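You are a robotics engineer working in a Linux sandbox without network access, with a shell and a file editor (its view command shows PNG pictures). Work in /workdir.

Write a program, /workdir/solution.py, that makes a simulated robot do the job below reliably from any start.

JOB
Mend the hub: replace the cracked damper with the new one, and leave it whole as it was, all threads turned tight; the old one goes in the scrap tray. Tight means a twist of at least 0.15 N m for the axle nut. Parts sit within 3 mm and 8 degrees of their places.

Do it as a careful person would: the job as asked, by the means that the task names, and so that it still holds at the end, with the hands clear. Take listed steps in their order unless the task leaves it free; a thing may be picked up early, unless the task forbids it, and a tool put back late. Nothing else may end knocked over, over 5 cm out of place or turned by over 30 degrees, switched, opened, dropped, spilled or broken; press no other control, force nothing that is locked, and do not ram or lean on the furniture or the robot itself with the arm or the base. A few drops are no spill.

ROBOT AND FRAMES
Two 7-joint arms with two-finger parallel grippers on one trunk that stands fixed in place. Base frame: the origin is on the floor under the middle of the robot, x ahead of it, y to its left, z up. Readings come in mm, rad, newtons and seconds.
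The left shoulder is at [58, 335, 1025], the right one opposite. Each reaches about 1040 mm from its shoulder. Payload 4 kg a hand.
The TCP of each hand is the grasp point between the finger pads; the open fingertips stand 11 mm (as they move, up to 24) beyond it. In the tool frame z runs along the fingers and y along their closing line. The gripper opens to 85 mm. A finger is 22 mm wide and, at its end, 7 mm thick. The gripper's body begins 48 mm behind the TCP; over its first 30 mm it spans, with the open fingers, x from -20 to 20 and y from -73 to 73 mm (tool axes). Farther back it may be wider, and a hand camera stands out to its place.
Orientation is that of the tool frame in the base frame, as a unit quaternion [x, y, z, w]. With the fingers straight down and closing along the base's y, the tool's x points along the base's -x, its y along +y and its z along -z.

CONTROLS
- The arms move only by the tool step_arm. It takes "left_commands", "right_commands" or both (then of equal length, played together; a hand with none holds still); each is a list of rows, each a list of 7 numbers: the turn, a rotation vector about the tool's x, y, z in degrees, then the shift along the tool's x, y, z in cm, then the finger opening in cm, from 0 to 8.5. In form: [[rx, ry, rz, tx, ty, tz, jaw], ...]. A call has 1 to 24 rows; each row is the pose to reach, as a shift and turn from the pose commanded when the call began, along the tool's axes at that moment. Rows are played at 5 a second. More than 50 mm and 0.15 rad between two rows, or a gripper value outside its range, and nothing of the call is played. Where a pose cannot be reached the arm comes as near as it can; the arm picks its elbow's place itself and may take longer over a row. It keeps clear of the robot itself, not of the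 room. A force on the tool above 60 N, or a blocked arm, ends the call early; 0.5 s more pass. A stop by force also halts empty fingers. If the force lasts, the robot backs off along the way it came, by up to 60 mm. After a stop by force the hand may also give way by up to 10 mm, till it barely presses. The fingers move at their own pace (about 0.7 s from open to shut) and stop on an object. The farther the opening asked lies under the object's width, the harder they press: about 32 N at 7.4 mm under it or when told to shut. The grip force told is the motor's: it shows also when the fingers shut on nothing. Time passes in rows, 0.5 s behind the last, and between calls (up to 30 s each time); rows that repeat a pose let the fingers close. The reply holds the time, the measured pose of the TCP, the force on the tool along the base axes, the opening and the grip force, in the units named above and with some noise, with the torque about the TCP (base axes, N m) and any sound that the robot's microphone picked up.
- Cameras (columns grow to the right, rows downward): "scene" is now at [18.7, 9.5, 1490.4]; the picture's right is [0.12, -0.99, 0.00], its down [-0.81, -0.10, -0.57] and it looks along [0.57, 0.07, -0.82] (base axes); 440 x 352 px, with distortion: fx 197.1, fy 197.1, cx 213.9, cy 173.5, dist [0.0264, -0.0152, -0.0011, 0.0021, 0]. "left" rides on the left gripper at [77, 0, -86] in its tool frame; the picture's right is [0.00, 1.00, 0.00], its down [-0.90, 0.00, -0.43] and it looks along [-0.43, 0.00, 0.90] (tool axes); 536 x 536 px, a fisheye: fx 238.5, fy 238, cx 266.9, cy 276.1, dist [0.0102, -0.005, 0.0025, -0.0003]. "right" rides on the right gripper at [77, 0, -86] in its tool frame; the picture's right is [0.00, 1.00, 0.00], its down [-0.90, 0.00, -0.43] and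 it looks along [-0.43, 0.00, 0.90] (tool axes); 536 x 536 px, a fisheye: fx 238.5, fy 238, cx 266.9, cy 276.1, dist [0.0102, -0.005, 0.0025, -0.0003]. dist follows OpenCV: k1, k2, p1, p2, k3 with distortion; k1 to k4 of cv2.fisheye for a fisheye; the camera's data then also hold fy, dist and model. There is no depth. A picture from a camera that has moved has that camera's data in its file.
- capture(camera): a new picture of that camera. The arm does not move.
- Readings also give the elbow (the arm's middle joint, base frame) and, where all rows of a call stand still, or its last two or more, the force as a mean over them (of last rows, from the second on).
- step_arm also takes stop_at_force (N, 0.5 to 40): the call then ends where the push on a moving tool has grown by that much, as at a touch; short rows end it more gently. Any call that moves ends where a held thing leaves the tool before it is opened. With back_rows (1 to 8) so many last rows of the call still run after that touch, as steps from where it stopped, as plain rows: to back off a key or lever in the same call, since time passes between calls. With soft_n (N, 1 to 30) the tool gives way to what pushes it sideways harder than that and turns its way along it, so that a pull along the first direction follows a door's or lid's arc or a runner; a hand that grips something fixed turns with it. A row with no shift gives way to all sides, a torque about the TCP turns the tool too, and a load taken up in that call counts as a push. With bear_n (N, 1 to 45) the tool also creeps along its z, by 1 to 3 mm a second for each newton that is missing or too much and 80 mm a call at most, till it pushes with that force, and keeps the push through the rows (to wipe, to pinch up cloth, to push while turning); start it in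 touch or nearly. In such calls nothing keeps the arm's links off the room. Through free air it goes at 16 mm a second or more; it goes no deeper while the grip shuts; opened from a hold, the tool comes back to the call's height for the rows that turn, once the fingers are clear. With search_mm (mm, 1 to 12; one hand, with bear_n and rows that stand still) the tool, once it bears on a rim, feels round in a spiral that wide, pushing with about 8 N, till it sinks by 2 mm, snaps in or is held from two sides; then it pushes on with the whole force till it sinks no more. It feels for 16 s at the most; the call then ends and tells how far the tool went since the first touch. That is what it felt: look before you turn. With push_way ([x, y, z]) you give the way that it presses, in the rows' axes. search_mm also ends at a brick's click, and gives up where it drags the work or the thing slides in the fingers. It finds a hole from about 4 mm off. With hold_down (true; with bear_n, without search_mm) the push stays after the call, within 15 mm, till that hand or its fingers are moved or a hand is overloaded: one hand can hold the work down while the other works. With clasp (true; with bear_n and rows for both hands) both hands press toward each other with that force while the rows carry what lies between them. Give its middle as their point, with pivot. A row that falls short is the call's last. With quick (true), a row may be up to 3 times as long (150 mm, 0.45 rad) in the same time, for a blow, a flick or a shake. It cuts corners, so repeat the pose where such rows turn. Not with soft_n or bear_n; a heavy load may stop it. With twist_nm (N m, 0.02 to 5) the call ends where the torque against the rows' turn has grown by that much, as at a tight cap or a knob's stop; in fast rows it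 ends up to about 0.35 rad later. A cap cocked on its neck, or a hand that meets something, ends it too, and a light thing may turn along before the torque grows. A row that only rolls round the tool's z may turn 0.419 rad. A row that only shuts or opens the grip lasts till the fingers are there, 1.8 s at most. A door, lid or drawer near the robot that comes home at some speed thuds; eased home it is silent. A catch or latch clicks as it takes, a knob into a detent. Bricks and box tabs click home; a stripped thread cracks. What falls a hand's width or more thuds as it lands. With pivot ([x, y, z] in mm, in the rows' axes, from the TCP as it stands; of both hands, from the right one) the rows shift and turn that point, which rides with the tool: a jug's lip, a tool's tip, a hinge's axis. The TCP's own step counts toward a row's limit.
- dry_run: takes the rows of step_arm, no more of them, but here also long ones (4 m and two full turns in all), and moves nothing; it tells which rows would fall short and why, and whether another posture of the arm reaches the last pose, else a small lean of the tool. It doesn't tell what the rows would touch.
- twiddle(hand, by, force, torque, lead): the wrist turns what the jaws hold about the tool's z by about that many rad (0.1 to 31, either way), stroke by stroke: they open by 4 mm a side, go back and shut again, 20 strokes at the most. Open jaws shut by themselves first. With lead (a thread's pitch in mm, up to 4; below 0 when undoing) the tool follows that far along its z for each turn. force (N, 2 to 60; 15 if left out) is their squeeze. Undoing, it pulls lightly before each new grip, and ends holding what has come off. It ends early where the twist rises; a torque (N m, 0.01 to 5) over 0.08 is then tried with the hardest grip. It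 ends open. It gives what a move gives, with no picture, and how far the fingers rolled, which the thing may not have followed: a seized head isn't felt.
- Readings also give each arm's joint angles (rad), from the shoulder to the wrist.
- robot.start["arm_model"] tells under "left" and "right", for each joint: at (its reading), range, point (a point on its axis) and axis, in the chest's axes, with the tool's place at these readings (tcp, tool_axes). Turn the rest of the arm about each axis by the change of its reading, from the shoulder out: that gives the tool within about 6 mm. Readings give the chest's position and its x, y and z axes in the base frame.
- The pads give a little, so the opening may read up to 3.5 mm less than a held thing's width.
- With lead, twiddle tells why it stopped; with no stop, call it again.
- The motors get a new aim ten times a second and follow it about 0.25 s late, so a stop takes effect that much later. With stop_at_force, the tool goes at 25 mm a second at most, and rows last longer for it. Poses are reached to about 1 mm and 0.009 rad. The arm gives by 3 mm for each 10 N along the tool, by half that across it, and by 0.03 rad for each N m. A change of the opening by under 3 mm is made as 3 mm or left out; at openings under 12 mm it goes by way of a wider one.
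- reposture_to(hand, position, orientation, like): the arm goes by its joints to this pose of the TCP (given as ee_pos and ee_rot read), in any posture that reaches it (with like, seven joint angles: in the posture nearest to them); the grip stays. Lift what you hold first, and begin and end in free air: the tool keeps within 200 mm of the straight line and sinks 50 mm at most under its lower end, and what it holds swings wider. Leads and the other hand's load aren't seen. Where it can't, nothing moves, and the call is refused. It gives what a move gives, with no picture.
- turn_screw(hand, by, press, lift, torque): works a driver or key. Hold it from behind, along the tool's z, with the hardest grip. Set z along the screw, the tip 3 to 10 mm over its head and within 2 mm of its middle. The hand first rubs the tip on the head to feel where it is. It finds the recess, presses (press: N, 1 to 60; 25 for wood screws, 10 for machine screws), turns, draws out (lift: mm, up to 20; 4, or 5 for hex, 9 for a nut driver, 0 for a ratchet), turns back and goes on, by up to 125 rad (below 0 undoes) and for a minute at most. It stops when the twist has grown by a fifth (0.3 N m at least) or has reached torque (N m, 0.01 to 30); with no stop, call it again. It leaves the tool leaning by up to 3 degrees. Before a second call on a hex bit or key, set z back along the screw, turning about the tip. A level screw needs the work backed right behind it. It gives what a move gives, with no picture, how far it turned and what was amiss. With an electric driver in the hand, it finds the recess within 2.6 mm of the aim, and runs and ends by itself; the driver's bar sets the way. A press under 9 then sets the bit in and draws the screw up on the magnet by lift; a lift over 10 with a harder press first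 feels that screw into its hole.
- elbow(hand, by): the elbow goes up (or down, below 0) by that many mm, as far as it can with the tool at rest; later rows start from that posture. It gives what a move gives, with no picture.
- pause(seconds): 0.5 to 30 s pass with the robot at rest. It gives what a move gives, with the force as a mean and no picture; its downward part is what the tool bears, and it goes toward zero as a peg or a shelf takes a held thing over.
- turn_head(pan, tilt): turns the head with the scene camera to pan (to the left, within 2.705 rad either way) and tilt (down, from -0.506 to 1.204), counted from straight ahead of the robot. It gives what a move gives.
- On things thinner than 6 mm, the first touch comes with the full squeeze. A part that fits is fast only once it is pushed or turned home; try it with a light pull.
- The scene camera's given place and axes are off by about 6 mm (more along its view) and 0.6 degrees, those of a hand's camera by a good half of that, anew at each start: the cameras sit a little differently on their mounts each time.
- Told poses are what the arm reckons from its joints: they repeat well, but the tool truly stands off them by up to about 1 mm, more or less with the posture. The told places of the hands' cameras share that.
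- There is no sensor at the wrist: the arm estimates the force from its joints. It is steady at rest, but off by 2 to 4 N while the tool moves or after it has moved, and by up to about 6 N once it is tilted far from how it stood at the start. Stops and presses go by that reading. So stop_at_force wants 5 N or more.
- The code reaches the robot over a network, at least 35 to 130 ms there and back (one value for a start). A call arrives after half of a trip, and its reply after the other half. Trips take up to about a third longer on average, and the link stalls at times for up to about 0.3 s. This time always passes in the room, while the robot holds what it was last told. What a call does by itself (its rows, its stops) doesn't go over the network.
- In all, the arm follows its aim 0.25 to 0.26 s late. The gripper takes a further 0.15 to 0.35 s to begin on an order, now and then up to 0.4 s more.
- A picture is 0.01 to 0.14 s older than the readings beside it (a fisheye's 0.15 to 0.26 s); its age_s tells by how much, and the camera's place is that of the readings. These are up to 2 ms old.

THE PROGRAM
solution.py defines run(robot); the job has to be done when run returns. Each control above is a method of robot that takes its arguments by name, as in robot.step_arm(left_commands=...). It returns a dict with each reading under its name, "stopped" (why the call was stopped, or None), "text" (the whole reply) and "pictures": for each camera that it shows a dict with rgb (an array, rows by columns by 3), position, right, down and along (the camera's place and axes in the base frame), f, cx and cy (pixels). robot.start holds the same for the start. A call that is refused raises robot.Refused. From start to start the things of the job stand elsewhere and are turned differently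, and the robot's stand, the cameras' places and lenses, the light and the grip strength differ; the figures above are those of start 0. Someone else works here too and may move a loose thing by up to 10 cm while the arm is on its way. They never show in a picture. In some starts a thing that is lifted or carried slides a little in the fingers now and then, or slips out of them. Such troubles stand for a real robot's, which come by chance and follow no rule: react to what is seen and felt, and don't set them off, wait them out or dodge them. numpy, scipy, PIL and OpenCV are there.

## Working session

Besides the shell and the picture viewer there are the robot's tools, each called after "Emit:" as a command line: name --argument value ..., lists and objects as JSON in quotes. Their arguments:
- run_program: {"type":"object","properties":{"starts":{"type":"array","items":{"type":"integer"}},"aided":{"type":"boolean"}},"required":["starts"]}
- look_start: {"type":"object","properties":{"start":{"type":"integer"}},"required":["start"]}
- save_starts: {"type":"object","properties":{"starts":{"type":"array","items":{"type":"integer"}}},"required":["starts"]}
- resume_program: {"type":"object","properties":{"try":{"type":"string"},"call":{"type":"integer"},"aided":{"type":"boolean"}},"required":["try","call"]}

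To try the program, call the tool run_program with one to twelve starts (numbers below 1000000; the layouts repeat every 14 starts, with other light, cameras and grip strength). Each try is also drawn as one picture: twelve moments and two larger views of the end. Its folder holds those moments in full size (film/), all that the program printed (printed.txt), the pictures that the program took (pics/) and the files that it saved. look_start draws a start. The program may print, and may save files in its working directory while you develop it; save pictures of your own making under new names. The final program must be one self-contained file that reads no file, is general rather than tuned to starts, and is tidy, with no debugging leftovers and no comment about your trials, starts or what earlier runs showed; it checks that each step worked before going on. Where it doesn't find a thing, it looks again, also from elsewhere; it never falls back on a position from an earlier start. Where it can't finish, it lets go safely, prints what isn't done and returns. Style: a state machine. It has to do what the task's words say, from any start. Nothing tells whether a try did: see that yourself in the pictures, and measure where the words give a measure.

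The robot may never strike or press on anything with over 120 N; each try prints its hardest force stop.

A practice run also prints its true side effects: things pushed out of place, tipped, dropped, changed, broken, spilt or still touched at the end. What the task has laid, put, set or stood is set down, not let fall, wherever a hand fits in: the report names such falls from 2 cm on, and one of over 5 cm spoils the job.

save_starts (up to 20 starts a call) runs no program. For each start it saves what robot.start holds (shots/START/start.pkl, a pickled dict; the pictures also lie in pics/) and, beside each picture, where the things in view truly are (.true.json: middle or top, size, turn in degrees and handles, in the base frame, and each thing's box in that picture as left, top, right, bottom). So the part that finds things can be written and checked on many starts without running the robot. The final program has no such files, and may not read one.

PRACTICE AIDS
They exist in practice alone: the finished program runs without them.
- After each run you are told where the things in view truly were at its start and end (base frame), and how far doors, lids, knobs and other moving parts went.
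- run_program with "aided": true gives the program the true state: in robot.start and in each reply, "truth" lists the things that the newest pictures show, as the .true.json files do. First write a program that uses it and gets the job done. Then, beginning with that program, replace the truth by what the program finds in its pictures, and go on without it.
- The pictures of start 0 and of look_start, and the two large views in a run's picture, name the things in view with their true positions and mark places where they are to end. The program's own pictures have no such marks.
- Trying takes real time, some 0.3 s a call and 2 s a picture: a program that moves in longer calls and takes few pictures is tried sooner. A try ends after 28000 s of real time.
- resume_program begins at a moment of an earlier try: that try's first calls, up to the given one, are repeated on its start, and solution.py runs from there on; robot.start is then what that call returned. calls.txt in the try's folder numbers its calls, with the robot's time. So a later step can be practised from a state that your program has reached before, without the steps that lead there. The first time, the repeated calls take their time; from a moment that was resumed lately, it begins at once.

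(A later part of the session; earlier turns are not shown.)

```bash
cd /workdir/dev; wc -l p*.py; cat mk.sh; cat p1_model.py p2_vision.py
```

```text
  205 p1_model.py
  192 p2_vision.py
  206 p3_arm.py
  264 p4_bench.py
  590 p5_job.py
 1457 total
cd /workdir; cat dev/p1_model.py dev/p2_vision.py dev/p3_arm.py dev/p4_bench.py dev/p5_job.py > dev/sol.py
if [ "$1" = final ]; then cp dev/sol.py solution.py; else (cat dev/sol.py; sed "s/@DROPS@/${1:-0}/" dev/wrap.py) > solution.py; fi
python3 -c "import ast;ast.parse(open('solution.py').read())"
"""Mend the hub: strip it, swap the cracked damper, rebuild it and tighten the nut.

Lengths are in mm and angles in degrees, in the base frame. The "yaw" of a hand is the
level direction in which its camera looks while the fingers point down; its "lean" tips
the wrist toward that direction, about the jaws' closing line.
"""
from dataclasses import dataclass, replace

import cv2
import numpy as np
from scipy.optimize import least_squares
from scipy.spatial.transform import Rotation

UP = np.array([0.0, 0.0, 1.0])

# Build of the hub and the things round it; heights count from the bench top.
BENCH_GUESS = 740.0     # a usual bench height, to aim the first look; it is then measured
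AXLE_RADIUS, AXLE_TOP = 6.0, 134.0
HUB_RADIUS, HUB_FACE, FOOT_HALF, FOOT_TOP = 62.0, 51.0, 57.0, 12.0
POCKET_RING = 33.0      # the dampers, and the carrier's pins and bolts, stand on this circle
PLATE_TOP = 72.5        # upper face of the sprocket
HOLE_RING, HOLE_RADIUS = 54.3, 6.75
HOLE_ANGLES = 22.5 + 45.0 * np.arange(8)
THREAD_PITCH, THREAD_TURNS = 1.25, 6.1
NUT_TORQUE = 0.4        # N m; the job asks for 0.15 at least
TRAY_HALF, TRAY_RIM, TRAY_FLOOR = np.array([54.0, 41.5]), 26.0, 4.0
LEAFLET_LEAN = 0.45     # it leans away by this much for each mm of height

FINGER_HALF = 11.0      # half a finger's width
FINGER_REACH = 24.0     # the shut fingertips stand this far beyond the TCP
LEAST_LEAN, MOST_LEAN = -40.0, 70.0
LOOK_HEIGHT = 50.0      # a close look is taken from this far above the grip
FAINT_FIT, CLEAR_FIT, HOLES_FIT = 0.17, 0.25, 0.45     # least scores: a guess, a find, the sprocket
MAX_STATES, MAX_TROUBLES = 110, 9

# Least and most brightness, redness and yellowness of a colour, as logarithms against the mat.
DARK = ((-3.0, -0.12, -0.15), (-0.35, 0.2, 0.17))
STEEL = ((-0.8, -0.1, -0.1), (1.2, 0.14, 0.18))
RED = ((-3.0, 0.42, -0.2), (1.0, 3.0, 0.35))
BROWN = ((-1.6, 0.17, 0.15), (-0.05, 0.6, 0.8))
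GOLD = ((-0.6, 0.03, 0.22), (1.0, 0.28, 0.65))
YELLOW = ((-1.0, 0.1, 0.4), (1.0, 0.6, 3.0))


@dataclass(frozen=True)
class Part:
    name: str
    colour: tuple
    body: tuple     # stacked cylinders (radius, bottom, top), from the part's foot
    rings: tuple    # radii of the circles that show on its ends
    skin: tuple     # circles (radius, height) inside it, which show its colour
    waist: float    # the height on it that is best for the jaws
    seat: float     # height of its foot when it is fitted
    hang: float     # how far its foot hangs under the TCP in the working grip
    width: float    # what the jaws read in that grip
    opening: float  # the jaws' opening to come down round it
    rests: tuple    # the tilts at which it can lie on a flat top

    @property
    def radius(self):
        return max(r for r, _, _ in self.body)

    @property
    def height(self):
        return self.body[-1][2]

    @property
    def reversible(self):
        return len(self.body) == 1

    def depth(self, tilt):
        """How far its lowest point lies under its waist at this tilt."""
        rims = [(0.0, 0.0)] + [(r, z) for r, *ends in self.body for z in ends]
        return max(r * np.sin(np.radians(tilt)) + (self.waist - z) * np.cos(np.radians(tilt)) for r, z in rims)


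NUT = Part("axle nut", DARK, body=((13, 0, 2), (10.2, 2, 13)), rings=(6,), skin=((10, 1), (8, 9)),
           waist=7.5, seat=119.0, hang=27.5, width=18.8, opening=38.0, rests=(0, 106, 180))
SPACER = Part("axle spacer", STEEL, body=((11.5, 0, 18.6),), rings=(6.5,), skin=((9, 4), (9, 15)),
              waist=9.3, seat=100.4, hang=25.5, width=22.9, opening=40.0, rests=(0, 90))
SHIELD = Part("dust shield", RED, body=((20, 0, 6.5), (17.5, 6.5, 9.5)), rings=(6.5,), skin=((17, 3), (11, 7)),
              waist=3.5, seat=90.0, hang=23.2, width=39.6, opening=56.0, rests=(0, 90, 180))
CARRIER = Part("sprocket carrier", GOLD, body=((71, 18, 24.5), (23, 24.5, 42)), rings=(6.5,),
               skin=((43, 24), (64, 24)), waist=33.0, seat=48.0, hang=47.3, width=46.1, opening=60.0, rests=(0,))
OLD = Part("cracked damper", BROWN, body=((14, 0, 24),), rings=(6.5, 8.3), skin=((11, 5), (11, 19)),
           waist=12.0, seat=38.0, hang=37.6, width=24.9, opening=42.0, rests=(0, 90))
NEW = replace(OLD, name="new damper", colour=DARK)
STACK = (CARRIER, SHIELD, SPACER, NUT)
CARRIER_PLATE = PLATE_TOP - CARRIER.seat


class Trouble(Exception):
    """A step did not work; the job looks at where things are and goes on."""


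# ---------------------------------------------------------------- geometry

def wrap(angle, period=360.0):
    return (angle + period / 2) % period - period / 2


def heading(angle):
    a = np.radians(angle)
    return np.stack([np.cos(a), np.sin(a), np.zeros_like(a)], -1)


def bearing(vector):
    return float(np.degrees(np.arctan2(vector[1], vector[0])))


def at_height(point, z):
    return np.array([point[0], point[1], z], float)


def level_distance(a, b):
    return np.linalg.norm((np.asarray(a) - b)[..., :2], axis=-1)


def frame(yaw, tilt=0.0):
    """Axes (as columns) of a frame turned by yaw, with its z tilted toward that heading."""
    return Rotation.from_euler("ZY", [yaw, tilt], degrees=True).as_matrix()


def grid(xs, ys, zs=(0.0,)):
    return np.stack(np.meshgrid(xs, ys, zs, indexing="ij"), -1).reshape(-1, 3).astype(float)


def box_distance(points, centre, yaw, half):
    """Level distance from points to a rectangle, below zero inside it."""
    over = np.abs((points - centre) @ frame(yaw))[..., :2] - half
    return np.linalg.norm(np.maximum(over, 0), axis=-1) + np.minimum(over.max(-1), 0)


def circle(centre, radius, count=24):
    """Points on a level circle, and its tangents there."""
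    angles = np.arange(count) * 360.0 / count
    return centre + radius * heading(angles), heading(angles + 90.0)


def hidden(points, eye, body, foot=np.zeros(3)):
    """Which points a stack of upright cylinders hides from the eye."""
    points = points - foot
    ray = eye - foot - points
    rise = np.where(np.abs(ray[..., 2]) < 1e-6, 1e-6, ray[..., 2])
    nearest = -(points[..., :2] * ray[..., :2]).sum(-1) / ((ray[..., :2] ** 2).sum(-1) + 1e-9)
    result = np.zeros(points.shape[:-1], bool)
    for radius, bottom, top in body:
        ends = np.clip([(z - points[..., 2]) / rise for z in (bottom + 0.05, top - 0.05)], 0, 1)
        low, high = ends.min(0), ends.max(0)
        closest = points + np.clip(nearest, low, high)[..., None] * ray
        result |= (high > low) & (np.linalg.norm(closest[..., :2], axis=-1) < radius - 0.3)
    return result


@dataclass(frozen=True, eq=False)
class Pose:
    """How a part lies: the point of its axis at its waist, and that axis's tilt toward a heading."""
    part: Part
    centre: np.ndarray
    toward: float = 0.0
    tilt: float = 0.0
    score: float = 0.0      # how well the pictures show it so

    @classmethod
    def standing(cls, part, foot):
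        return cls(part, foot + part.waist * UP)

    @property
    def axes(self):
        return frame(self.toward, self.tilt)

    @property
    def foot(self):
        return self.centre - self.part.waist * self.axes[:, 2]

    @property
    def bottom(self):
        return self.centre[2] - self.part.depth(self.tilt)

    def nudged(self, turn):
        """The pose after a small turn (a rotation vector in its own axes) about its centre."""
        axis = self.axes @ Rotation.from_rotvec(turn, degrees=True).apply(UP)
        return replace(self, toward=bearing(axis), tilt=float(np.degrees(np.arccos(np.clip(axis[2], -1, 1)))))

    def skin(self):
        return self.foot + np.vstack([circle(z * UP, r, 10)[0] for r, z in self.part.skin]) @ self.axes.T

    def outline(self, eye):
        """The part's edges that the eye can see: points and tangents."""
        part, foot, axes = self.part, self.foot, self.axes
        local = (eye - foot) @ axes
        away = np.hypot(local[0], local[1])
        edges = [circle(z * UP, r, 16) for r in part.rings for z in (part.body[0][1], part.height)]
        for radius, bottom, top in part.body:
            edges += [circle(top * UP, radius), circle(bottom * UP, radius)]
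            heights = np.arange(bottom + 2.0, top, 3.0)[:, None] * UP
            if away > radius:
                swing = np.degrees(np.arccos(radius / away))
                edges += [(heights + radius * heading(bearing(local) + side), np.tile(UP, (len(heights), 1)))
                          for side in (-swing, swing)]
        points, tangents = (np.vstack(e) for e in zip(*edges))
        seen = ~hidden(points, local, part.body)
        return foot + points[seen] @ axes.T, tangents[seen] @ axes.T


# ---------------------------------------------------------------- pictures

class View:
    """A picture with its camera's model. `mount` corrects the camera's told place and axes."""

    def __init__(self, picture, mount=np.zeros(6), clear=0.05):
        self.picture = picture
        self.clear = clear      # rays that dip more than this toward the fingers are blocked
        self.told = np.column_stack([picture["right"], picture["down"], picture["along"]])
        self.remount(mount)
        rgb = picture["rgb"].astype(np.float32)
        red, green, blue = np.moveaxis(np.log(rgb + 8), -1, 0)
        self.tints = np.dstack([green, red - green, green - blue])
        soft = cv2.GaussianBlur(rgb, (0, 0), 0.7)
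        self.slope_x = cv2.Sobel(soft, -1, 1, 0, scale=1 / 8)
        self.slope_y = cv2.Sobel(soft, -1, 0, 1, scale=1 / 8)
        self.slope = np.sqrt((self.slope_x ** 2 + self.slope_y ** 2).mean(-1))
        self.texture = cv2.GaussianBlur(self.slope / (self.slope + 12.0), (0, 0), 2.0)

    def remount(self, mount):
        self.eye = np.asarray(self.picture["position"]) + self.told @ mount[:3]
        self.axes = self.told @ Rotation.from_rotvec(mount[3:]).as_matrix()

    def project(self, points):
        c, d = self.picture, self.picture["dist"]
        x, y, z = np.moveaxis((points - self.eye) @ self.axes, -1, 0)
        if c["model"] == "fisheye":
            r = np.hypot(x, y) + 1e-9
            theta = np.arctan2(r, z)
            q = theta * theta
            k = theta * (1 + q * (d[0] + q * (d[1] + q * (d[2] + q * d[3])))) / r
            x, y = k * x, k * y
        else:
            x, y = x / np.maximum(z, 1), y / np.maximum(z, 1)
            q = np.minimum(x * x + y * y, 2.5)
            k = 1 + q * (d[0] + q * (d[1] + q * d[4]))
            x, y = (x * k + 2 * d[2] * x * y + d[3] * (q + 2 * x * x),
                    y * k + d[2] * (q + 2 * y * y) + 2 * d[3] * x * y)
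        return np.stack([c["cx"] + c["f"] * x, c["cy"] + c["fy"] * y], -1)

    def sample(self, image, points):
        pixels = self.project(points).astype(np.float32)
        if pixels.ndim == 2:
            return cv2.remap(image, pixels[None], None, cv2.INTER_LINEAR)[0]
        return cv2.remap(image, pixels, None, cv2.INTER_LINEAR)

    def colours(self, points):
        """Brightness, redness and yellowness at these points, as logarithms."""
        return self.sample(self.tints, points)

    def has_colour(self, limits, points):
        colours = self.colours(points)
        return ((colours > limits[0]) & (colours < limits[1])).all(-1)

    def sharpness(self, points):
        return self.sample(self.slope, points)

    def covers(self, points):
        """Which points lie in a hand camera's field, clear of the hand and its load."""
        local = (points - self.eye) @ self.axes
        ahead = local[..., 2]
        return (ahead > 0.5 * np.linalg.norm(local, axis=-1)) & (local[..., 1] < self.clear * ahead)

    def edge_strength(self, points, tangents, shifts):
        """For each shift and each point of an outline, how well an edge follows it there (0 to 1)."""
        along = self.project(points + 0.2 * tangents) - self.project(points)
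        along = (along / (np.linalg.norm(along, axis=1, keepdims=True) + 1e-9)).astype(np.float32)
        pixels = self.project(shifts[:, None] + points).astype(np.float32)
        across = (cv2.remap(self.slope_x, pixels, None, cv2.INTER_LINEAR) * along[:, 1:]
                  - cv2.remap(self.slope_y, pixels, None, cv2.INTER_LINEAR) * along[:, :1])
        strength = np.sqrt((across * across).mean(-1))
        return strength / (strength + 12.0)

    def edge_score(self, points, tangents, shifts):
        return self.edge_strength(points, tangents, shifts).mean(1)

    def shape_score(self, points, tangents, shifts):
        """A stricter score: lines that fall together count once, and gaps in the outline weigh heavily."""
        pixels = self.project(points)
        weights = 1 / np.exp(-((pixels[:, None] - pixels) ** 2).sum(-1) / 8.0).sum(1)
        return np.exp(np.log(self.edge_strength(points, tangents, shifts) + 0.03) @ (weights / weights.sum())) - 0.03


def best_shift(score, span, steps=(1.0, 0.2)):
    """The shift within +-span that scores best, and its score."""
    shift, span = np.zeros(3), np.array(span, float)
    for step in steps:
        counts = np.ceil(span / step)
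        shifts = shift + grid(*(np.arange(-n, n + 1) * step for n in counts))
        scores = score(shifts)
        shift, span = shifts[scores.argmax()], np.minimum(span, step)
    return shift, float(scores.max())


def hub_candidates(views):
    """Places where the pictures show a golden disc with a red cap, the best first."""
    step = 5
    xs, ys = np.arange(100, 950, step), np.arange(-1000, 1000, step)
    plane = grid(xs, ys, [BENCH_GUESS + PLATE_TOP]).reshape(len(xs), len(ys), 3)
    reach = np.hypot(*np.meshgrid(*[np.arange(-20, 21) * step] * 2))

    def mean_over(image, inner, outer):
        mask = ((reach >= inner) & (reach < outer)).astype(np.float32)
        return cv2.filter2D(image.astype(np.float32), -1, mask / mask.sum())

    total = 0.0
    for view in views:
        _, red, yellow = np.moveaxis(view.colours(plane), -1, 0)
        gold = np.clip((yellow - 0.15) / 0.15, 0, 1) * np.clip((0.8 - yellow) / 0.2, 0, 1) * (red < 0.35)
        _, red, yellow = np.moveaxis(view.colours(plane + 25 * UP), -1, 0)
        cap = mean_over(np.clip((red - yellow - 0.15) / 0.25, 0, 1), 0, 25)
        disc = mean_over(gold, 35, 68) - mean_over(gold, 80, 100)
        total = total + np.maximum(disc, 0) * (0.3 + np.minimum(4 * cap, 1))
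    total = cv2.GaussianBlur(total, (0, 0), 1)
    found = []
    for _ in range(2):
        i, j = np.unravel_index(total.argmax(), total.shape)
        if total[i, j] > 0.6:
            found.append(plane[i, j])
        cv2.circle(total, (int(j), int(i)), 16, 0, -1)
    return found


def hole_centres(centre, yaw):
    return centre + HOLE_RING * heading(HOLE_ANGLES + yaw)


def fit_sprocket(view, centre, span, yaws, facing=None):
    """Middle of the sprocket's upper face, its yaw and the score, from its ring of holes.

    With `facing`, only the half of the holes on that side counts."""
    def attempt(middle, yaw, reach, steps):
        holes = hole_centres(middle, yaw)
        if facing is not None:
            holes = holes[np.argsort((holes - middle) @ heading(facing))[4:]]
        rims = [circle(hole, HOLE_RADIUS, 16) for hole in holes]
        points, tangents = (np.vstack(e) for e in zip(*rims))
        shift, score = best_shift(lambda s: view.edge_score(points, tangents, s), reach, steps=steps)
        return score, yaw, middle + shift

    _, yaw, centre = max((attempt(centre, y, span, (2.0,)) for y in yaws), key=lambda a: a[0])
    for turns, reach, step in ((np.arange(-2, 2.1, 1), 2.0, 0.7), (np.arange(-0.6, 0.7, 0.3), 0.6, 0.2)):
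        reach = reach * (np.array(span) > 0)
        score, yaw, centre = max((attempt(centre, yaw + t, reach, (step,)) for t in turns), key=lambda a: a[0])
    return centre, yaw, score


def bolt_yaw(view, centre, yaw):
    """The holes repeat each 45 degrees; choose the yaw that has the grey bolts on its diagonals."""
    def yellowness(y):
        heads = centre + 4 * UP + POCKET_RING * heading(y + 45.0 + 90.0 * np.arange(4))
        return np.sort([np.median(view.colours(circle(h, 2.5, 8)[0])[:, 2]) for h in heads])[:3].mean()
    return min((yaw, yaw + 45.0), key=yellowness)


def sight_holes(view, centre, yaw):
    """Pixels of those of the fitted carrier's holes that show clearly: (view, index, pixel)."""
    stack = ((23, 0, 28), (13, 28, 60))
    sightings = []
    for index, hole in enumerate(hole_centres(centre, yaw)):
        points, tangents = circle(hole, HOLE_RADIUS, 32)
        if hidden(points, view.eye, stack, centre).mean() < 0.1:
            shift, score = best_shift(lambda s: view.edge_score(points, tangents, s), (2, 2, 0), steps=(0.5, 0.1))
            if score > 0.3:
                sightings.append((view, index, view.project(hole + shift)))
    return sightings


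def calibrate(sightings, centre, yaw, height_doubt):
    """Solve for the camera's mount and the sprocket's pose together."""
    views = {view for view, _, _ in sightings}

    def misfit(x):
        for view in views:
            view.remount(x[:6])
        holes = hole_centres(x[6:9], x[9])
        errors = [(view.project(holes[i]) - pixel) / 0.4 for view, i, pixel in sightings]
        return np.concatenate(errors + [x[:3] / 6.0, x[3:6] / 0.006, [(x[8] - centre[2]) / height_doubt]])

    x = least_squares(misfit, np.r_[np.zeros(6), centre, yaw], loss="soft_l1", x_scale="jac").x
    return x[:6], x[6:9], x[9], 0.4 * float(np.median(np.abs(misfit(x))))


def rectangle(centre, yaw, half):
    """Points along the sides of a level rectangle, leaving out its round corners."""
    share = np.linspace(-0.8, 0.8, 12)
    ends = grid([-half[0], half[0]], share * half[1])
    sides = grid(share * half[0], [-half[1], half[1]])
    tangents = np.repeat(heading(np.array([yaw + 90.0, yaw])), len(ends), axis=0)
    return centre + np.vstack([ends, sides]) @ frame(yaw).T, tangents
```

```bash
cd /workdir/dev; cat p3_arm.py p4_bench.py
```

```text
# ---------------------------------------------------------------- one arm

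def hand_axes(yaw, lean=0.0):
    return frame(yaw, lean) * [-1.0, 1.0, -1.0]


def fingertip_reach(opening):
    return FINGER_REACH - 13.0 * ((opening - 15.0) / 70.0) ** 2


def hand_shape(opening):
    """Points on the fingertips, and on the rest of the hand and wrist, in the tool's axes."""
    def pair(depth, *outs):
        ys = [side * (opening / 2 + out) for out in outs for side in (-1, 1)]
        return grid((-FINGER_HALF, 0, FINGER_HALF), ys, (depth,))

    body = grid((-20, 0, 20), np.linspace(-73, 73, 13), (-46,))
    camera = grid(np.linspace(40, 100, 6), np.linspace(-25, 25, 5), (-70, -110))
    wrist = [circle(depth * UP, 40.0 if depth > -140 else 47.0, 16)[0] for depth in np.arange(-80, -361, -20)]
    return (pair(fingertip_reach(opening), 0, 7),
            np.vstack([pair(8, 0, 9), pair(-2, 0, 14), pair(-22, 10, 21, 32), body, camera, *wrist]))


class Arm:
    """Moves one hand to poses in the base frame, and keeps count of the pose commanded."""

    def __init__(self, robot, hand):
        self.robot, self.hand = robot, hand
        self.reading = robot.start
        self.mount = np.zeros(6)
        model = robot.start["arm_model"][hand]
        joints = np.array(model["point"])
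        self.shoulder = np.array(robot.start["chest position"]) + joints[1]
        self.home = self.shoulder + 300.0 * heading(10.0 * np.sign(self.shoulder[1])) + 125.0 * UP
        self.length = np.linalg.norm(joints[3] - joints[1]) + np.linalg.norm(joints[5] - joints[3]) - 6.0
        self.tool_length = np.linalg.norm(model["tcp"] - joints[5])
        self.shoulder_sense = np.sign(np.dot(model["axis"][0], UP))
        self.wrist_sense = np.sign(np.dot(model["axis"][6], UP))
        self.jaw = min(self.width, 85.0)
        self.resync()

    def read(self, name):
        return np.array(self.reading[f"{self.hand}_{name}"], float)

    @property
    def position(self):
        return self.read("ee_pos")

    @property
    def axes(self):
        return Rotation.from_quat(self.read("ee_rot")).as_matrix()

    @property
    def width(self):
        return float(self.read("gripper_width"))

    @property
    def gripping(self):
        return self.read("grip_force") > 5.0 and self.width > 2 * AXLE_RADIUS + 2.0

    @property
    def yaw(self):
        return bearing(self.aim_axes[:, 1]) - 90.0

    def resync(self):
        """Take the measured pose for the commanded one."""
        self.aim, self.aim_axes, self.doubt = self.position, self.axes, 1.0
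        lean = np.degrees(np.arctan2(self.aim_axes[2, 0], -self.aim_axes[2, 2]))
        self.lean = lean if abs(lean) > 3.0 else 0.0

    def refine_aim(self):
        """In free air the readings scatter round the commanded pose; average them into it."""
        if np.linalg.norm(self.position - self.aim) > 4.0:
            self.resync()
            return
        gain = self.doubt / (self.doubt + 1)
        self.doubt = self.doubt * (1 - gain) + 0.01
        turn = Rotation.from_matrix(self.aim_axes.T @ self.axes).as_rotvec()
        self.aim = self.aim + gain * (self.position - self.aim)
        self.aim_axes = self.aim_axes @ Rotation.from_rotvec(gain * turn).as_matrix()

    def reach_centre(self, yaw=0.0, lean=0.0):
        """With the hand held so, the TCP stays in a ball of the arm's length round this point."""
        return self.shoulder + self.tool_length * hand_axes(yaw, lean)[:, 2]

    def spare_reach(self, points, yaw=0.0, lean=0.0):
        return self.length - np.linalg.norm(points - self.reach_centre(yaw, lean), axis=-1)

    def within_reach(self, point, yaw=0.0, lean=0.0):
        """The point, drawn in at its height as far as the arm needs."""
        out = point - self.reach_centre(yaw, lean)
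        radius = np.sqrt(max(self.length ** 2 - out[2] ** 2, 0.0))
        return point - at_height(out, 0.0) * max(0.0, 1 - radius / np.linalg.norm(out[:2]))

    def ceiling(self):
        """How high the hand gets if it goes straight up."""
        centre = self.reach_centre(self.yaw, self.lean)
        return centre[2] + np.sqrt(max(self.length ** 2 - level_distance(self.aim, centre) ** 2, 0.0))

    def wrist_angle(self, point, yaw):
        """About where the last joint would stand at that pose, if it turned there directly."""
        swing = wrap(bearing(point - self.shoulder) - bearing(self.aim - self.shoulder))
        return np.degrees(self.read("joint angles")[6]) + self.wrist_sense * (wrap(yaw - self.yaw) - swing)

    def strain(self, point, yaw):
        """How far the last joint would stand from the middle of its range."""
        return abs(wrap(self.wrist_angle(point, yaw)))

    def yaw_for_wrist(self, point, angle=0.0):
        return self.yaw + self.wrist_sense * (angle - self.wrist_angle(point, self.yaw))

    def call(self, control, **arguments):
        try:
            self.reading = getattr(self.robot, control)(**arguments)
        except self.robot.Refused as refusal:
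            raise Trouble(f"{control} was refused: {refusal}") from refusal
        return self.reading["stopped"] or ""

    def play(self, poses, **options):
        """Go through (point, axes) poses; True where a touch that was asked for ended it early."""
        for first in range(0, len(poses), 24):
            batch = poses[first:first + 24]
            rows = [[*Rotation.from_matrix(self.aim_axes.T @ axes).as_rotvec(degrees=True).tolist(),
                     *(self.aim_axes.T @ (point - self.aim) / 10).tolist(), self.jaw / 10]
                    for point, axes in batch]
            stop = self.call("step_arm", **{f"{self.hand}_commands": rows}, **options)
            self.aim, self.aim_axes = batch[-1]
            if "out of reach" in self.reading["text"]:
                stop = f"the {self.hand} arm fell short"
            felt = "as much as was asked" in stop or ("bear_n" in options and "left the tool" not in stop)
            if stop and not felt:
                self.resync()
                raise Trouble(stop)
            if stop:
                return True
        return False

    def move(self, point=None, yaw=None, lean=None, jaw=None, step=35.0):
        """A straight move through free air; the wrist turns the way that its range allows."""
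        point = self.aim if point is None else point
        turn = 0.0 if yaw is None else wrap(yaw - self.yaw)
        tip = 0.0 if lean is None else lean - self.lean
        self.jaw = self.jaw if jaw is None else jaw
        if abs(turn) > 1.0:
            wrist = self.wrist_angle(point, yaw)
            turn += self.wrist_sense * (wrap(wrist) - wrist)
        count = int(np.ceil(max(1.0, np.linalg.norm(point - self.aim) / step, np.hypot(turn / 7.0, tip / 4.0))))
        poses = [(self.aim + share * (point - self.aim), hand_axes(self.yaw + share * turn, self.lean + share * tip))
                 for share in np.arange(1, count + 1) / count]
        self.play(poses + poses[-1:])
        self.lean += tip
        self.refine_aim()

    def take_posture(self, point):
        """Go to the point with the elbow up and the shoulder and wrist joints in mid-range."""
        out = bearing(point - self.shoulder)
        like = [self.shoulder_sense * np.radians(out), 0.1, 0.0, 1.5, 0.0, 1.55, 0.0]
        self.call("reposture_to", hand=self.hand, position=point.tolist(), like=like,
                  orientation=Rotation.from_matrix(hand_axes(out + 180.0)).as_quat().tolist())
        self.resync()

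    def feel_down(self, z, step=1.5):
        """Sink toward height z until something bears the hand; the height it came to."""
        target, previous = at_height(self.aim, z), np.inf
        for _ in range(4):
            count = int(np.ceil(max(1.0, (self.aim[2] - z) / step)))
            poses = [(self.aim + share * (target - self.aim), self.aim_axes)
                     for share in np.arange(1, count + 1) / count]
            if not self.play(poses + poses[-1:], stop_at_force=6.0):
                break
            height = self.position[2]
            self.aim, self.doubt = at_height(target, height), max(self.doubt, 0.2)
            if previous - height < 0.6:
                break
            previous = height
        return self.position[2]

    def feel_for_hole(self):
        """Press lightly and spiral until what is held sinks."""
        self.play([(self.aim, self.aim_axes)] * 2, bear_n=8.0, search_mm=5.0)
        self.resync()
        return self.position[2]

    def wiggle(self):
        """Press lightly and turn to and fro, so that pins find their holes."""
        turns = [self.aim_axes @ frame(angle) for angle in (1, 2, 3, 4, 2, 0, -1, -2, -3, -4, -2, 0, 0)]
        self.play([(self.aim, axes) for axes in turns], bear_n=5.0)
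        self.resync()
        return self.position[2]

    def set_jaws(self, opening):
        self.jaw = opening
        self.play([(self.aim, self.aim_axes)])

    def twiddle(self, sense, torque):
        """One round of turning the nut: why it stopped, and the turns that the fingers made."""
        stop = self.call("twiddle", hand=self.hand, by=31.0 * sense, force=25.0, torque=torque,
                         lead=THREAD_PITCH * sense)
        self.resync()
        self.jaw = 0.0 if self.gripping else self.width
        return stop, abs(float(self.reading.get("fingers rolled", 0.0))) / (2 * np.pi)

    def look(self, clear=0.05):
        return View(self.robot.capture(camera=self.hand)["pictures"][self.hand], self.mount, clear)


# ---------------------------------------------------------------- the bench

class Bench:
    """What is known of the bench: the hub's place, the mat, the tray and the parts."""

    def __init__(self, origin, yaw):
        self.origin = origin    # on the axle's line, at the height of the bench top
        self.yaw = yaw          # along the hub's foot; toward the leaflet once the mat is measured
        self.low, self.high = np.full(2, -100.0), np.full(2, 100.0)
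        self.white = None       # the mat's colour
        self.tray = None        # (middle, yaw of its long side)
        self.fitted = {OLD, *STACK}
        self.loose = {}         # the pose of each part that lies about
        self.pocket = None      # the direction from the axle in which the cracked damper sat

    # -- the lie of the land

    def above(self, height):
        return self.origin + height * UP

    def local(self, points):
        return (points - self.origin) @ frame(self.yaw)

    def seat(self, part):
        aside = POCKET_RING * heading(self.pocket) if part in (OLD, NEW) else 0.0
        return self.above(part.seat) + aside

    def hover_height(self, part):
        """From this height of the TCP a part goes straight down to the bench."""
        return self.origin[2] + PLATE_TOP + part.hang

    def mat_points(self, step, margin=0.0):
        """A raster over the mat; the margin widens it on all sides but the leaflet's."""
        xs = np.arange(self.low[0] - margin, self.high[0] + min(margin, 10.0), step)
        ys = np.arange(self.low[1] - margin, self.high[1] + margin, step)
        return (self.origin + grid(xs, ys) @ frame(self.yaw).T).reshape(len(xs), len(ys), 3)

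    def hub_body(self):
        """The hub with what is now on its axle, as stacked cylinders; the axle comes last."""
        stack = [(r, part.seat + bottom, part.seat + top)
                 for part in STACK if part in self.fitted for r, bottom, top in part.body]
        return [(HUB_RADIUS, 0.0, HUB_FACE), *stack, (AXLE_RADIUS, HUB_FACE, AXLE_TOP)]

    def obstacles(self, points, skip=None):
        """For each thing on the bench: its level distance from the points, and its height."""
        for radius, _, top in self.hub_body():
            yield level_distance(points, self.origin) - radius, top
        yield box_distance(points, self.origin, self.yaw, FOOT_HALF), FOOT_TOP
        if CARRIER not in self.fitted:
            start = self.yaw + 45.0 if self.pocket is None else self.pocket
            for turn in (0, 90, 180, 270)[0 if self.fitted & {OLD, NEW} else 1:]:
                middle = self.origin + POCKET_RING * heading(start + turn)
                yield level_distance(points, middle) - OLD.radius, OLD.seat + OLD.height
        if self.tray:
            outside = box_distance(points, *self.tray, TRAY_HALF)
            yield outside, TRAY_FLOOR
            yield np.abs(outside + 1.0) - 2.0, TRAY_RIM
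        for part, pose in self.loose.items():
            if part != skip:
                for radius, _, top in part.body if pose.tilt == 0 else [(part.radius + 4, 0, 2 * part.radius)]:
                    yield level_distance(points, pose.centre) - radius, pose.bottom - self.origin[2] + top

    def clearance(self, points, skip=None):
        return np.min([distance for distance, _ in self.obstacles(points, skip)], 0)

    def support(self, points, skip=None):
        """The height of what a thing would come to rest on at these points."""
        tops = [np.where((distance < 0) & (top < AXLE_TOP), top, 0.0) for distance, top in self.obstacles(points, skip)]
        return self.origin[2] + np.max(tops, 0)

    def leaflet_distance(self, points):
        local = self.local(points)
        return self.high[0] - 5.0 + LEAFLET_LEAN * local[..., 2] - local[..., 0]

    def in_tray(self, pose):
        return (self.tray is not None and box_distance(pose.centre, *self.tray, TRAY_HALF) < -8.0
                and pose.bottom < self.origin[2] + TRAY_FLOOR + 8.0)

    def hand_clearance(self, tcp, axes, opening, skip):
        """The least gap between the open hand at this pose and anything that stands above its tips."""
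        tips, rest = (tcp + points @ axes.T for points in hand_shape(opening))
        points, lowest = np.vstack([tips, rest]), tips[:, 2].min()
        gaps = [np.maximum(distance, points[:, 2] - self.origin[2] - top).min()
                for distance, top in self.obstacles(points, skip) if self.origin[2] + top > lowest + 1.5]
        low = points[points[:, 2] < self.origin[2] + 290.0]
        return float(min(rest[:, 2].min() - lowest + 5.0, self.leaflet_distance(low).min() + 10.0, *gaps))

    def free_spots(self, part, keep_clear=()):
        """Points of the mat on which a part can stand: with the gap round it, and the way to the edge."""
        points = self.mat_points(5.0).reshape(-1, 3)
        local = self.local(points)[:, :2]
        room = part.radius if part is CARRIER else part.opening / 2 + 10
        footing = 42.0 if part is CARRIER else part.radius + 8.0
        gap = np.minimum(self.clearance(points, skip=part), self.leaflet_distance(points + 15 * UP)) - room
        for middle, radius in keep_clear:
            gap = np.minimum(gap, level_distance(points, middle) - radius - part.radius)
        inset = np.minimum(local - self.low, self.high - local).min(1) - footing
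        good = (gap >= 0) & (inset >= 0)
        return points[good], gap[good], inset[good]

    # -- seeing

    def shows(self, view, points):
        return view.covers(points) & ~hidden(points, view.eye, self.hub_body(), self.origin)

    def measure_mat(self, views):
        """Find the mat's four edges and its colour, and the side where the printed leaflet stands."""
        distances, across = np.arange(76.0, 330.0, 2.0), np.arange(-72.0, 73.0, 4.0)
        edges, busy = [], []
        for side in range(4):
            strip = self.origin + grid(distances, across) @ frame(self.yaw + 90.0 * side).T
            strip = strip.reshape(len(distances), len(across), 3)
            rises, sharpness = [], []
            for view in views:
                _, red, yellow = np.moveaxis(view.colours(strip), -1, 0)
                blocked = (yellow > 0.6) | ~self.shows(view, strip)
                blocked = cv2.dilate(blocked.astype(np.uint8), np.ones((9, 5), np.uint8)) > 0
                rises.append(np.ma.array(np.roll(red + yellow, -2, 0) - np.roll(red + yellow, 2, 0), mask=blocked))
                sharpness.append(np.ma.array(view.sharpness(strip), mask=blocked))
            rises = np.ma.hstack(rises)
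            rise = np.where(rises.count(1) >= 15, np.ma.median(rises, 1).filled(0), 0)[2:-2]
            if rise.max() < 0.09:
                raise Trouble("an edge of the mat does not show")
            first = int(np.argmax(rise >= 0.09))
            index = first + int(rise[first:first + 4].argmax()) + 2
            edges.append(distances[index])
            beyond = np.ma.hstack(sharpness)[index + 15:index + 55].compressed()
            busy.append(np.minimum(beyond, 8.0).mean() if beyond.size else 0.0)
        back = int(np.argmax(busy))
        edges = np.roll(edges, -back)
        self.yaw += 90.0 * back
        self.high, self.low = edges[:2], -edges[2:]
        points = self.mat_points(8.0)
        self.white = np.median(np.vstack([view.colours(points)[self.shows(view, points)] for view in views]), 0)

    def find_tray(self, views):
        """Place the tray by its yellow, then by its rim; False where it does not show."""
        step = 3.0
        plane = self.mat_points(step, margin=130.0) + TRAY_RIM / 2 * UP
        votes = sum((view.colours(plane)[..., 2] > 0.62) & self.shows(view, plane) for view in views)
        mask = cv2.morphologyEx((votes > 0).astype(np.uint8), cv2.MORPH_OPEN, np.ones((3, 3), np.uint8))
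        blobs = cv2.findContours(mask, cv2.RETR_EXTERNAL, cv2.CHAIN_APPROX_SIMPLE)[0]
        if not blobs:
            return False
        blob = cv2.convexHull(max(blobs, key=cv2.contourArea))
        if cv2.contourArea(blob) * step ** 2 < 2 * TRAY_HALF.prod():
            return False
        corners = plane[blob[:, 0, 1], blob[:, 0, 0], :2].astype(np.float32)
        middle, _, slant = cv2.minAreaRect(corners)
        middle = at_height(middle, self.origin[2] + TRAY_RIM)

        def attempt(yaw):
            points, tangents = rectangle(middle, yaw, TRAY_HALF)
            sights = [(view, self.shows(view, points)) for view in views]
            total = max(sum(seen.sum() for _, seen in sights), len(points))
            shift, score = best_shift(
                lambda s: sum((v.edge_score(points[seen], tangents[seen], s) * seen.sum() / total
                               for v, seen in sights if seen.any()), np.zeros(len(s))), (16, 16, 0), steps=(1.5,))
            return score, yaw, middle + shift

        score, yaw, middle = max((attempt(slant + quarter + turn) for quarter in (0, 90)
                                  for turn in np.arange(-15, 16, 3)), key=lambda a: a[0])
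        if score > 0.3:
            self.tray = (at_height(middle, self.origin[2]), yaw)
        return score > 0.3

    def tray_floor_shows(self, view):
        """Whether the tray's yellow floor lies round the place where its middle should be."""
        ring = circle(self.tray[0] + TRAY_FLOOR * UP, 25.0)[0]
        seen = self.shows(view, ring)
        return seen.any() and view.has_colour(YELLOW + self.white, ring)[seen].mean() > 0.7

    def refine(self, pose, views, span, steps=(1.0, 0.25)):
        """The pose, shifted within +-span to where the pictures show the part best."""
        skin, limits, sights = pose.skin(), pose.part.colour + self.white, []
        for view in views:
            points, tangents = pose.outline(view.eye)
            seen = self.shows(view, points)
            if seen.mean() > 0.55:
                sights.append((view, points[seen], tangents[seen]))

        def match(shifts):
            total = np.zeros(len(shifts))
            for view, points, tangents in sights:
                coloured = view.has_colour(limits, shifts[:, None] + skin).mean(1)
                total += view.shape_score(points, tangents, shifts) * np.minimum(0.2 + 1.6 * coloured, 1.0)
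            return total / (len(sights) + 0.15)

        shift, score = best_shift(match, span, steps)
        return replace(pose, centre=pose.centre + shift, score=score) if sights else replace(pose, score=0.0)

    def hints(self, part, views, points, count, least_views):
        """Of these points, the few round which the pictures show the part's colour and some edges."""
        skins = points[:, None] + Pose(part, np.zeros(3)).skin()
        total, witnesses = np.zeros(len(points)), np.zeros(len(points))
        for view in views:
            seen = self.shows(view, points)
            likeness = view.has_colour(part.colour + self.white, skins) * view.sample(view.texture, skins)
            total += seen * likeness.mean(1)
            witnesses += seen
        merit, found = total / (np.maximum(witnesses, least_views) + 0.15), []
        while len(found) < count and merit.max() > 0.04:
            found.append(points[merit.argmax()])
            merit[np.linalg.norm(points - found[-1], axis=1) < 16.0] = 0.0
        return found

    def pose_near(self, part, views, centre, span):
        """The likeliest pose of a part near this point: resting flat, or propped against something."""
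        def all_round(point, tilt, step):
            last = 1 if tilt % 180 == 0 else 180 if part.reversible and tilt == 90 else 360
            return [Pose(part, point, toward, tilt) for toward in range(0, last, step)]

        floor, poses = self.support(centre, skip=part), [Pose(part, centre)]
        for tilt in part.rests:
            tries = [self.refine(pose, views, (span, span, 0), (2.0,))
                     for pose in all_round(at_height(centre, floor + part.depth(tilt)), tilt, 20)]
            poses.append(self.polish(max(tries, key=lambda p: p.score), views, free=False))
        if self.clearance(centre, skip=part) < part.radius + span:
            tries = [self.refine(pose, views, (span, span, span), (span / 2,))
                     for tilt in range(0, max(part.rests[-1], 30) + 1, 30) for pose in all_round(centre, tilt, 45)]
            for pose in sorted(tries, key=lambda p: -p.score)[:3]:
                pose = self.polish(pose, views, free=True)
                poses.append(replace(pose, score=0.9 * pose.score, tilt=pose.tilt if pose.tilt > 9.0 else 0.0))
        return max(poses, key=lambda p: p.score if self.possible(p) else -p.score)

    def polish(self, pose, views, free):
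        """Improve a pose by ever smaller steps; unless `free`, its tilt and height stay."""
        for turn, shift in ((12.0, 1.5), (6.0, 1.0), (3.0, 0.5)):
            if free:
                tries = [pose.nudged(t) for t in grid((-turn, 0, turn), (-turn, 0, turn))]
            else:
                tries = [replace(pose, toward=pose.toward + t) for t in ((0, -turn, turn) if pose.tilt % 180 else (0,))]
            span = (shift, shift, shift if free else 0)
            pose = max((self.refine(p, views, span, (shift,)) for p in tries), key=lambda p: p.score)
        return pose

    def guesses(self, part, views):
        """Poses in which the pictures may show a part, on the bench or on the hub; the likeliest first."""
        ground = self.mat_points(4.0, margin=120.0).reshape(-1, 3)
        ground = ground[level_distance(ground, self.origin) > HUB_RADIUS]
        ground[:, 2] = self.support(ground, skip=part) + part.waist
        across = np.arange(-80.0, 81.0, 4.0)
        air = self.origin + grid(across, across, np.arange(HUB_FACE, AXLE_TOP + 20.0, 6.0))
        over = air[:, 2] - self.support(air, skip=part)
        air = air[(over > 2.0) & ((over < part.waist + 25.0) | (level_distance(air, self.origin) < 9.0))]
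        hints = self.hints(part, views, ground, 8, 1) + self.hints(part, views, air, 8, 2)
        found = []
        for pose in sorted((self.pose_near(part, views, hint, 6.0) for hint in hints), key=lambda p: -p.score):
            if pose.score > FAINT_FIT and all(np.linalg.norm(pose.centre - p.centre) > 15.0 for p in found):
                found.append(pose)
        return found

    def possible(self, pose):
        """False if the part would float or be inside another thing, which was then taken for it."""
        points, bottom = pose.skin(), pose.bottom - self.origin[2]
        threaded = level_distance(pose.centre, self.origin) < 5.0 and abs(pose.axes[2, 2]) > 0.8
        highest = AXLE_TOP - 4.0 if threaded else SHIELD.seat + 2.0
        heights = points[:, 2] - self.origin[2]
        under_rim = (heights < HUB_FACE) & (level_distance(points, self.origin) > FOOT_HALF)
        inside = [(distance < -1.0) & (heights < top - 2.0) & ~(under_rim & (top >= HUB_FACE))
                  for distance, top in self.obstacles(points, skip=pose.part)]
        return -3.0 < bottom < highest and np.any(inside, 0).mean() < 0.12
```

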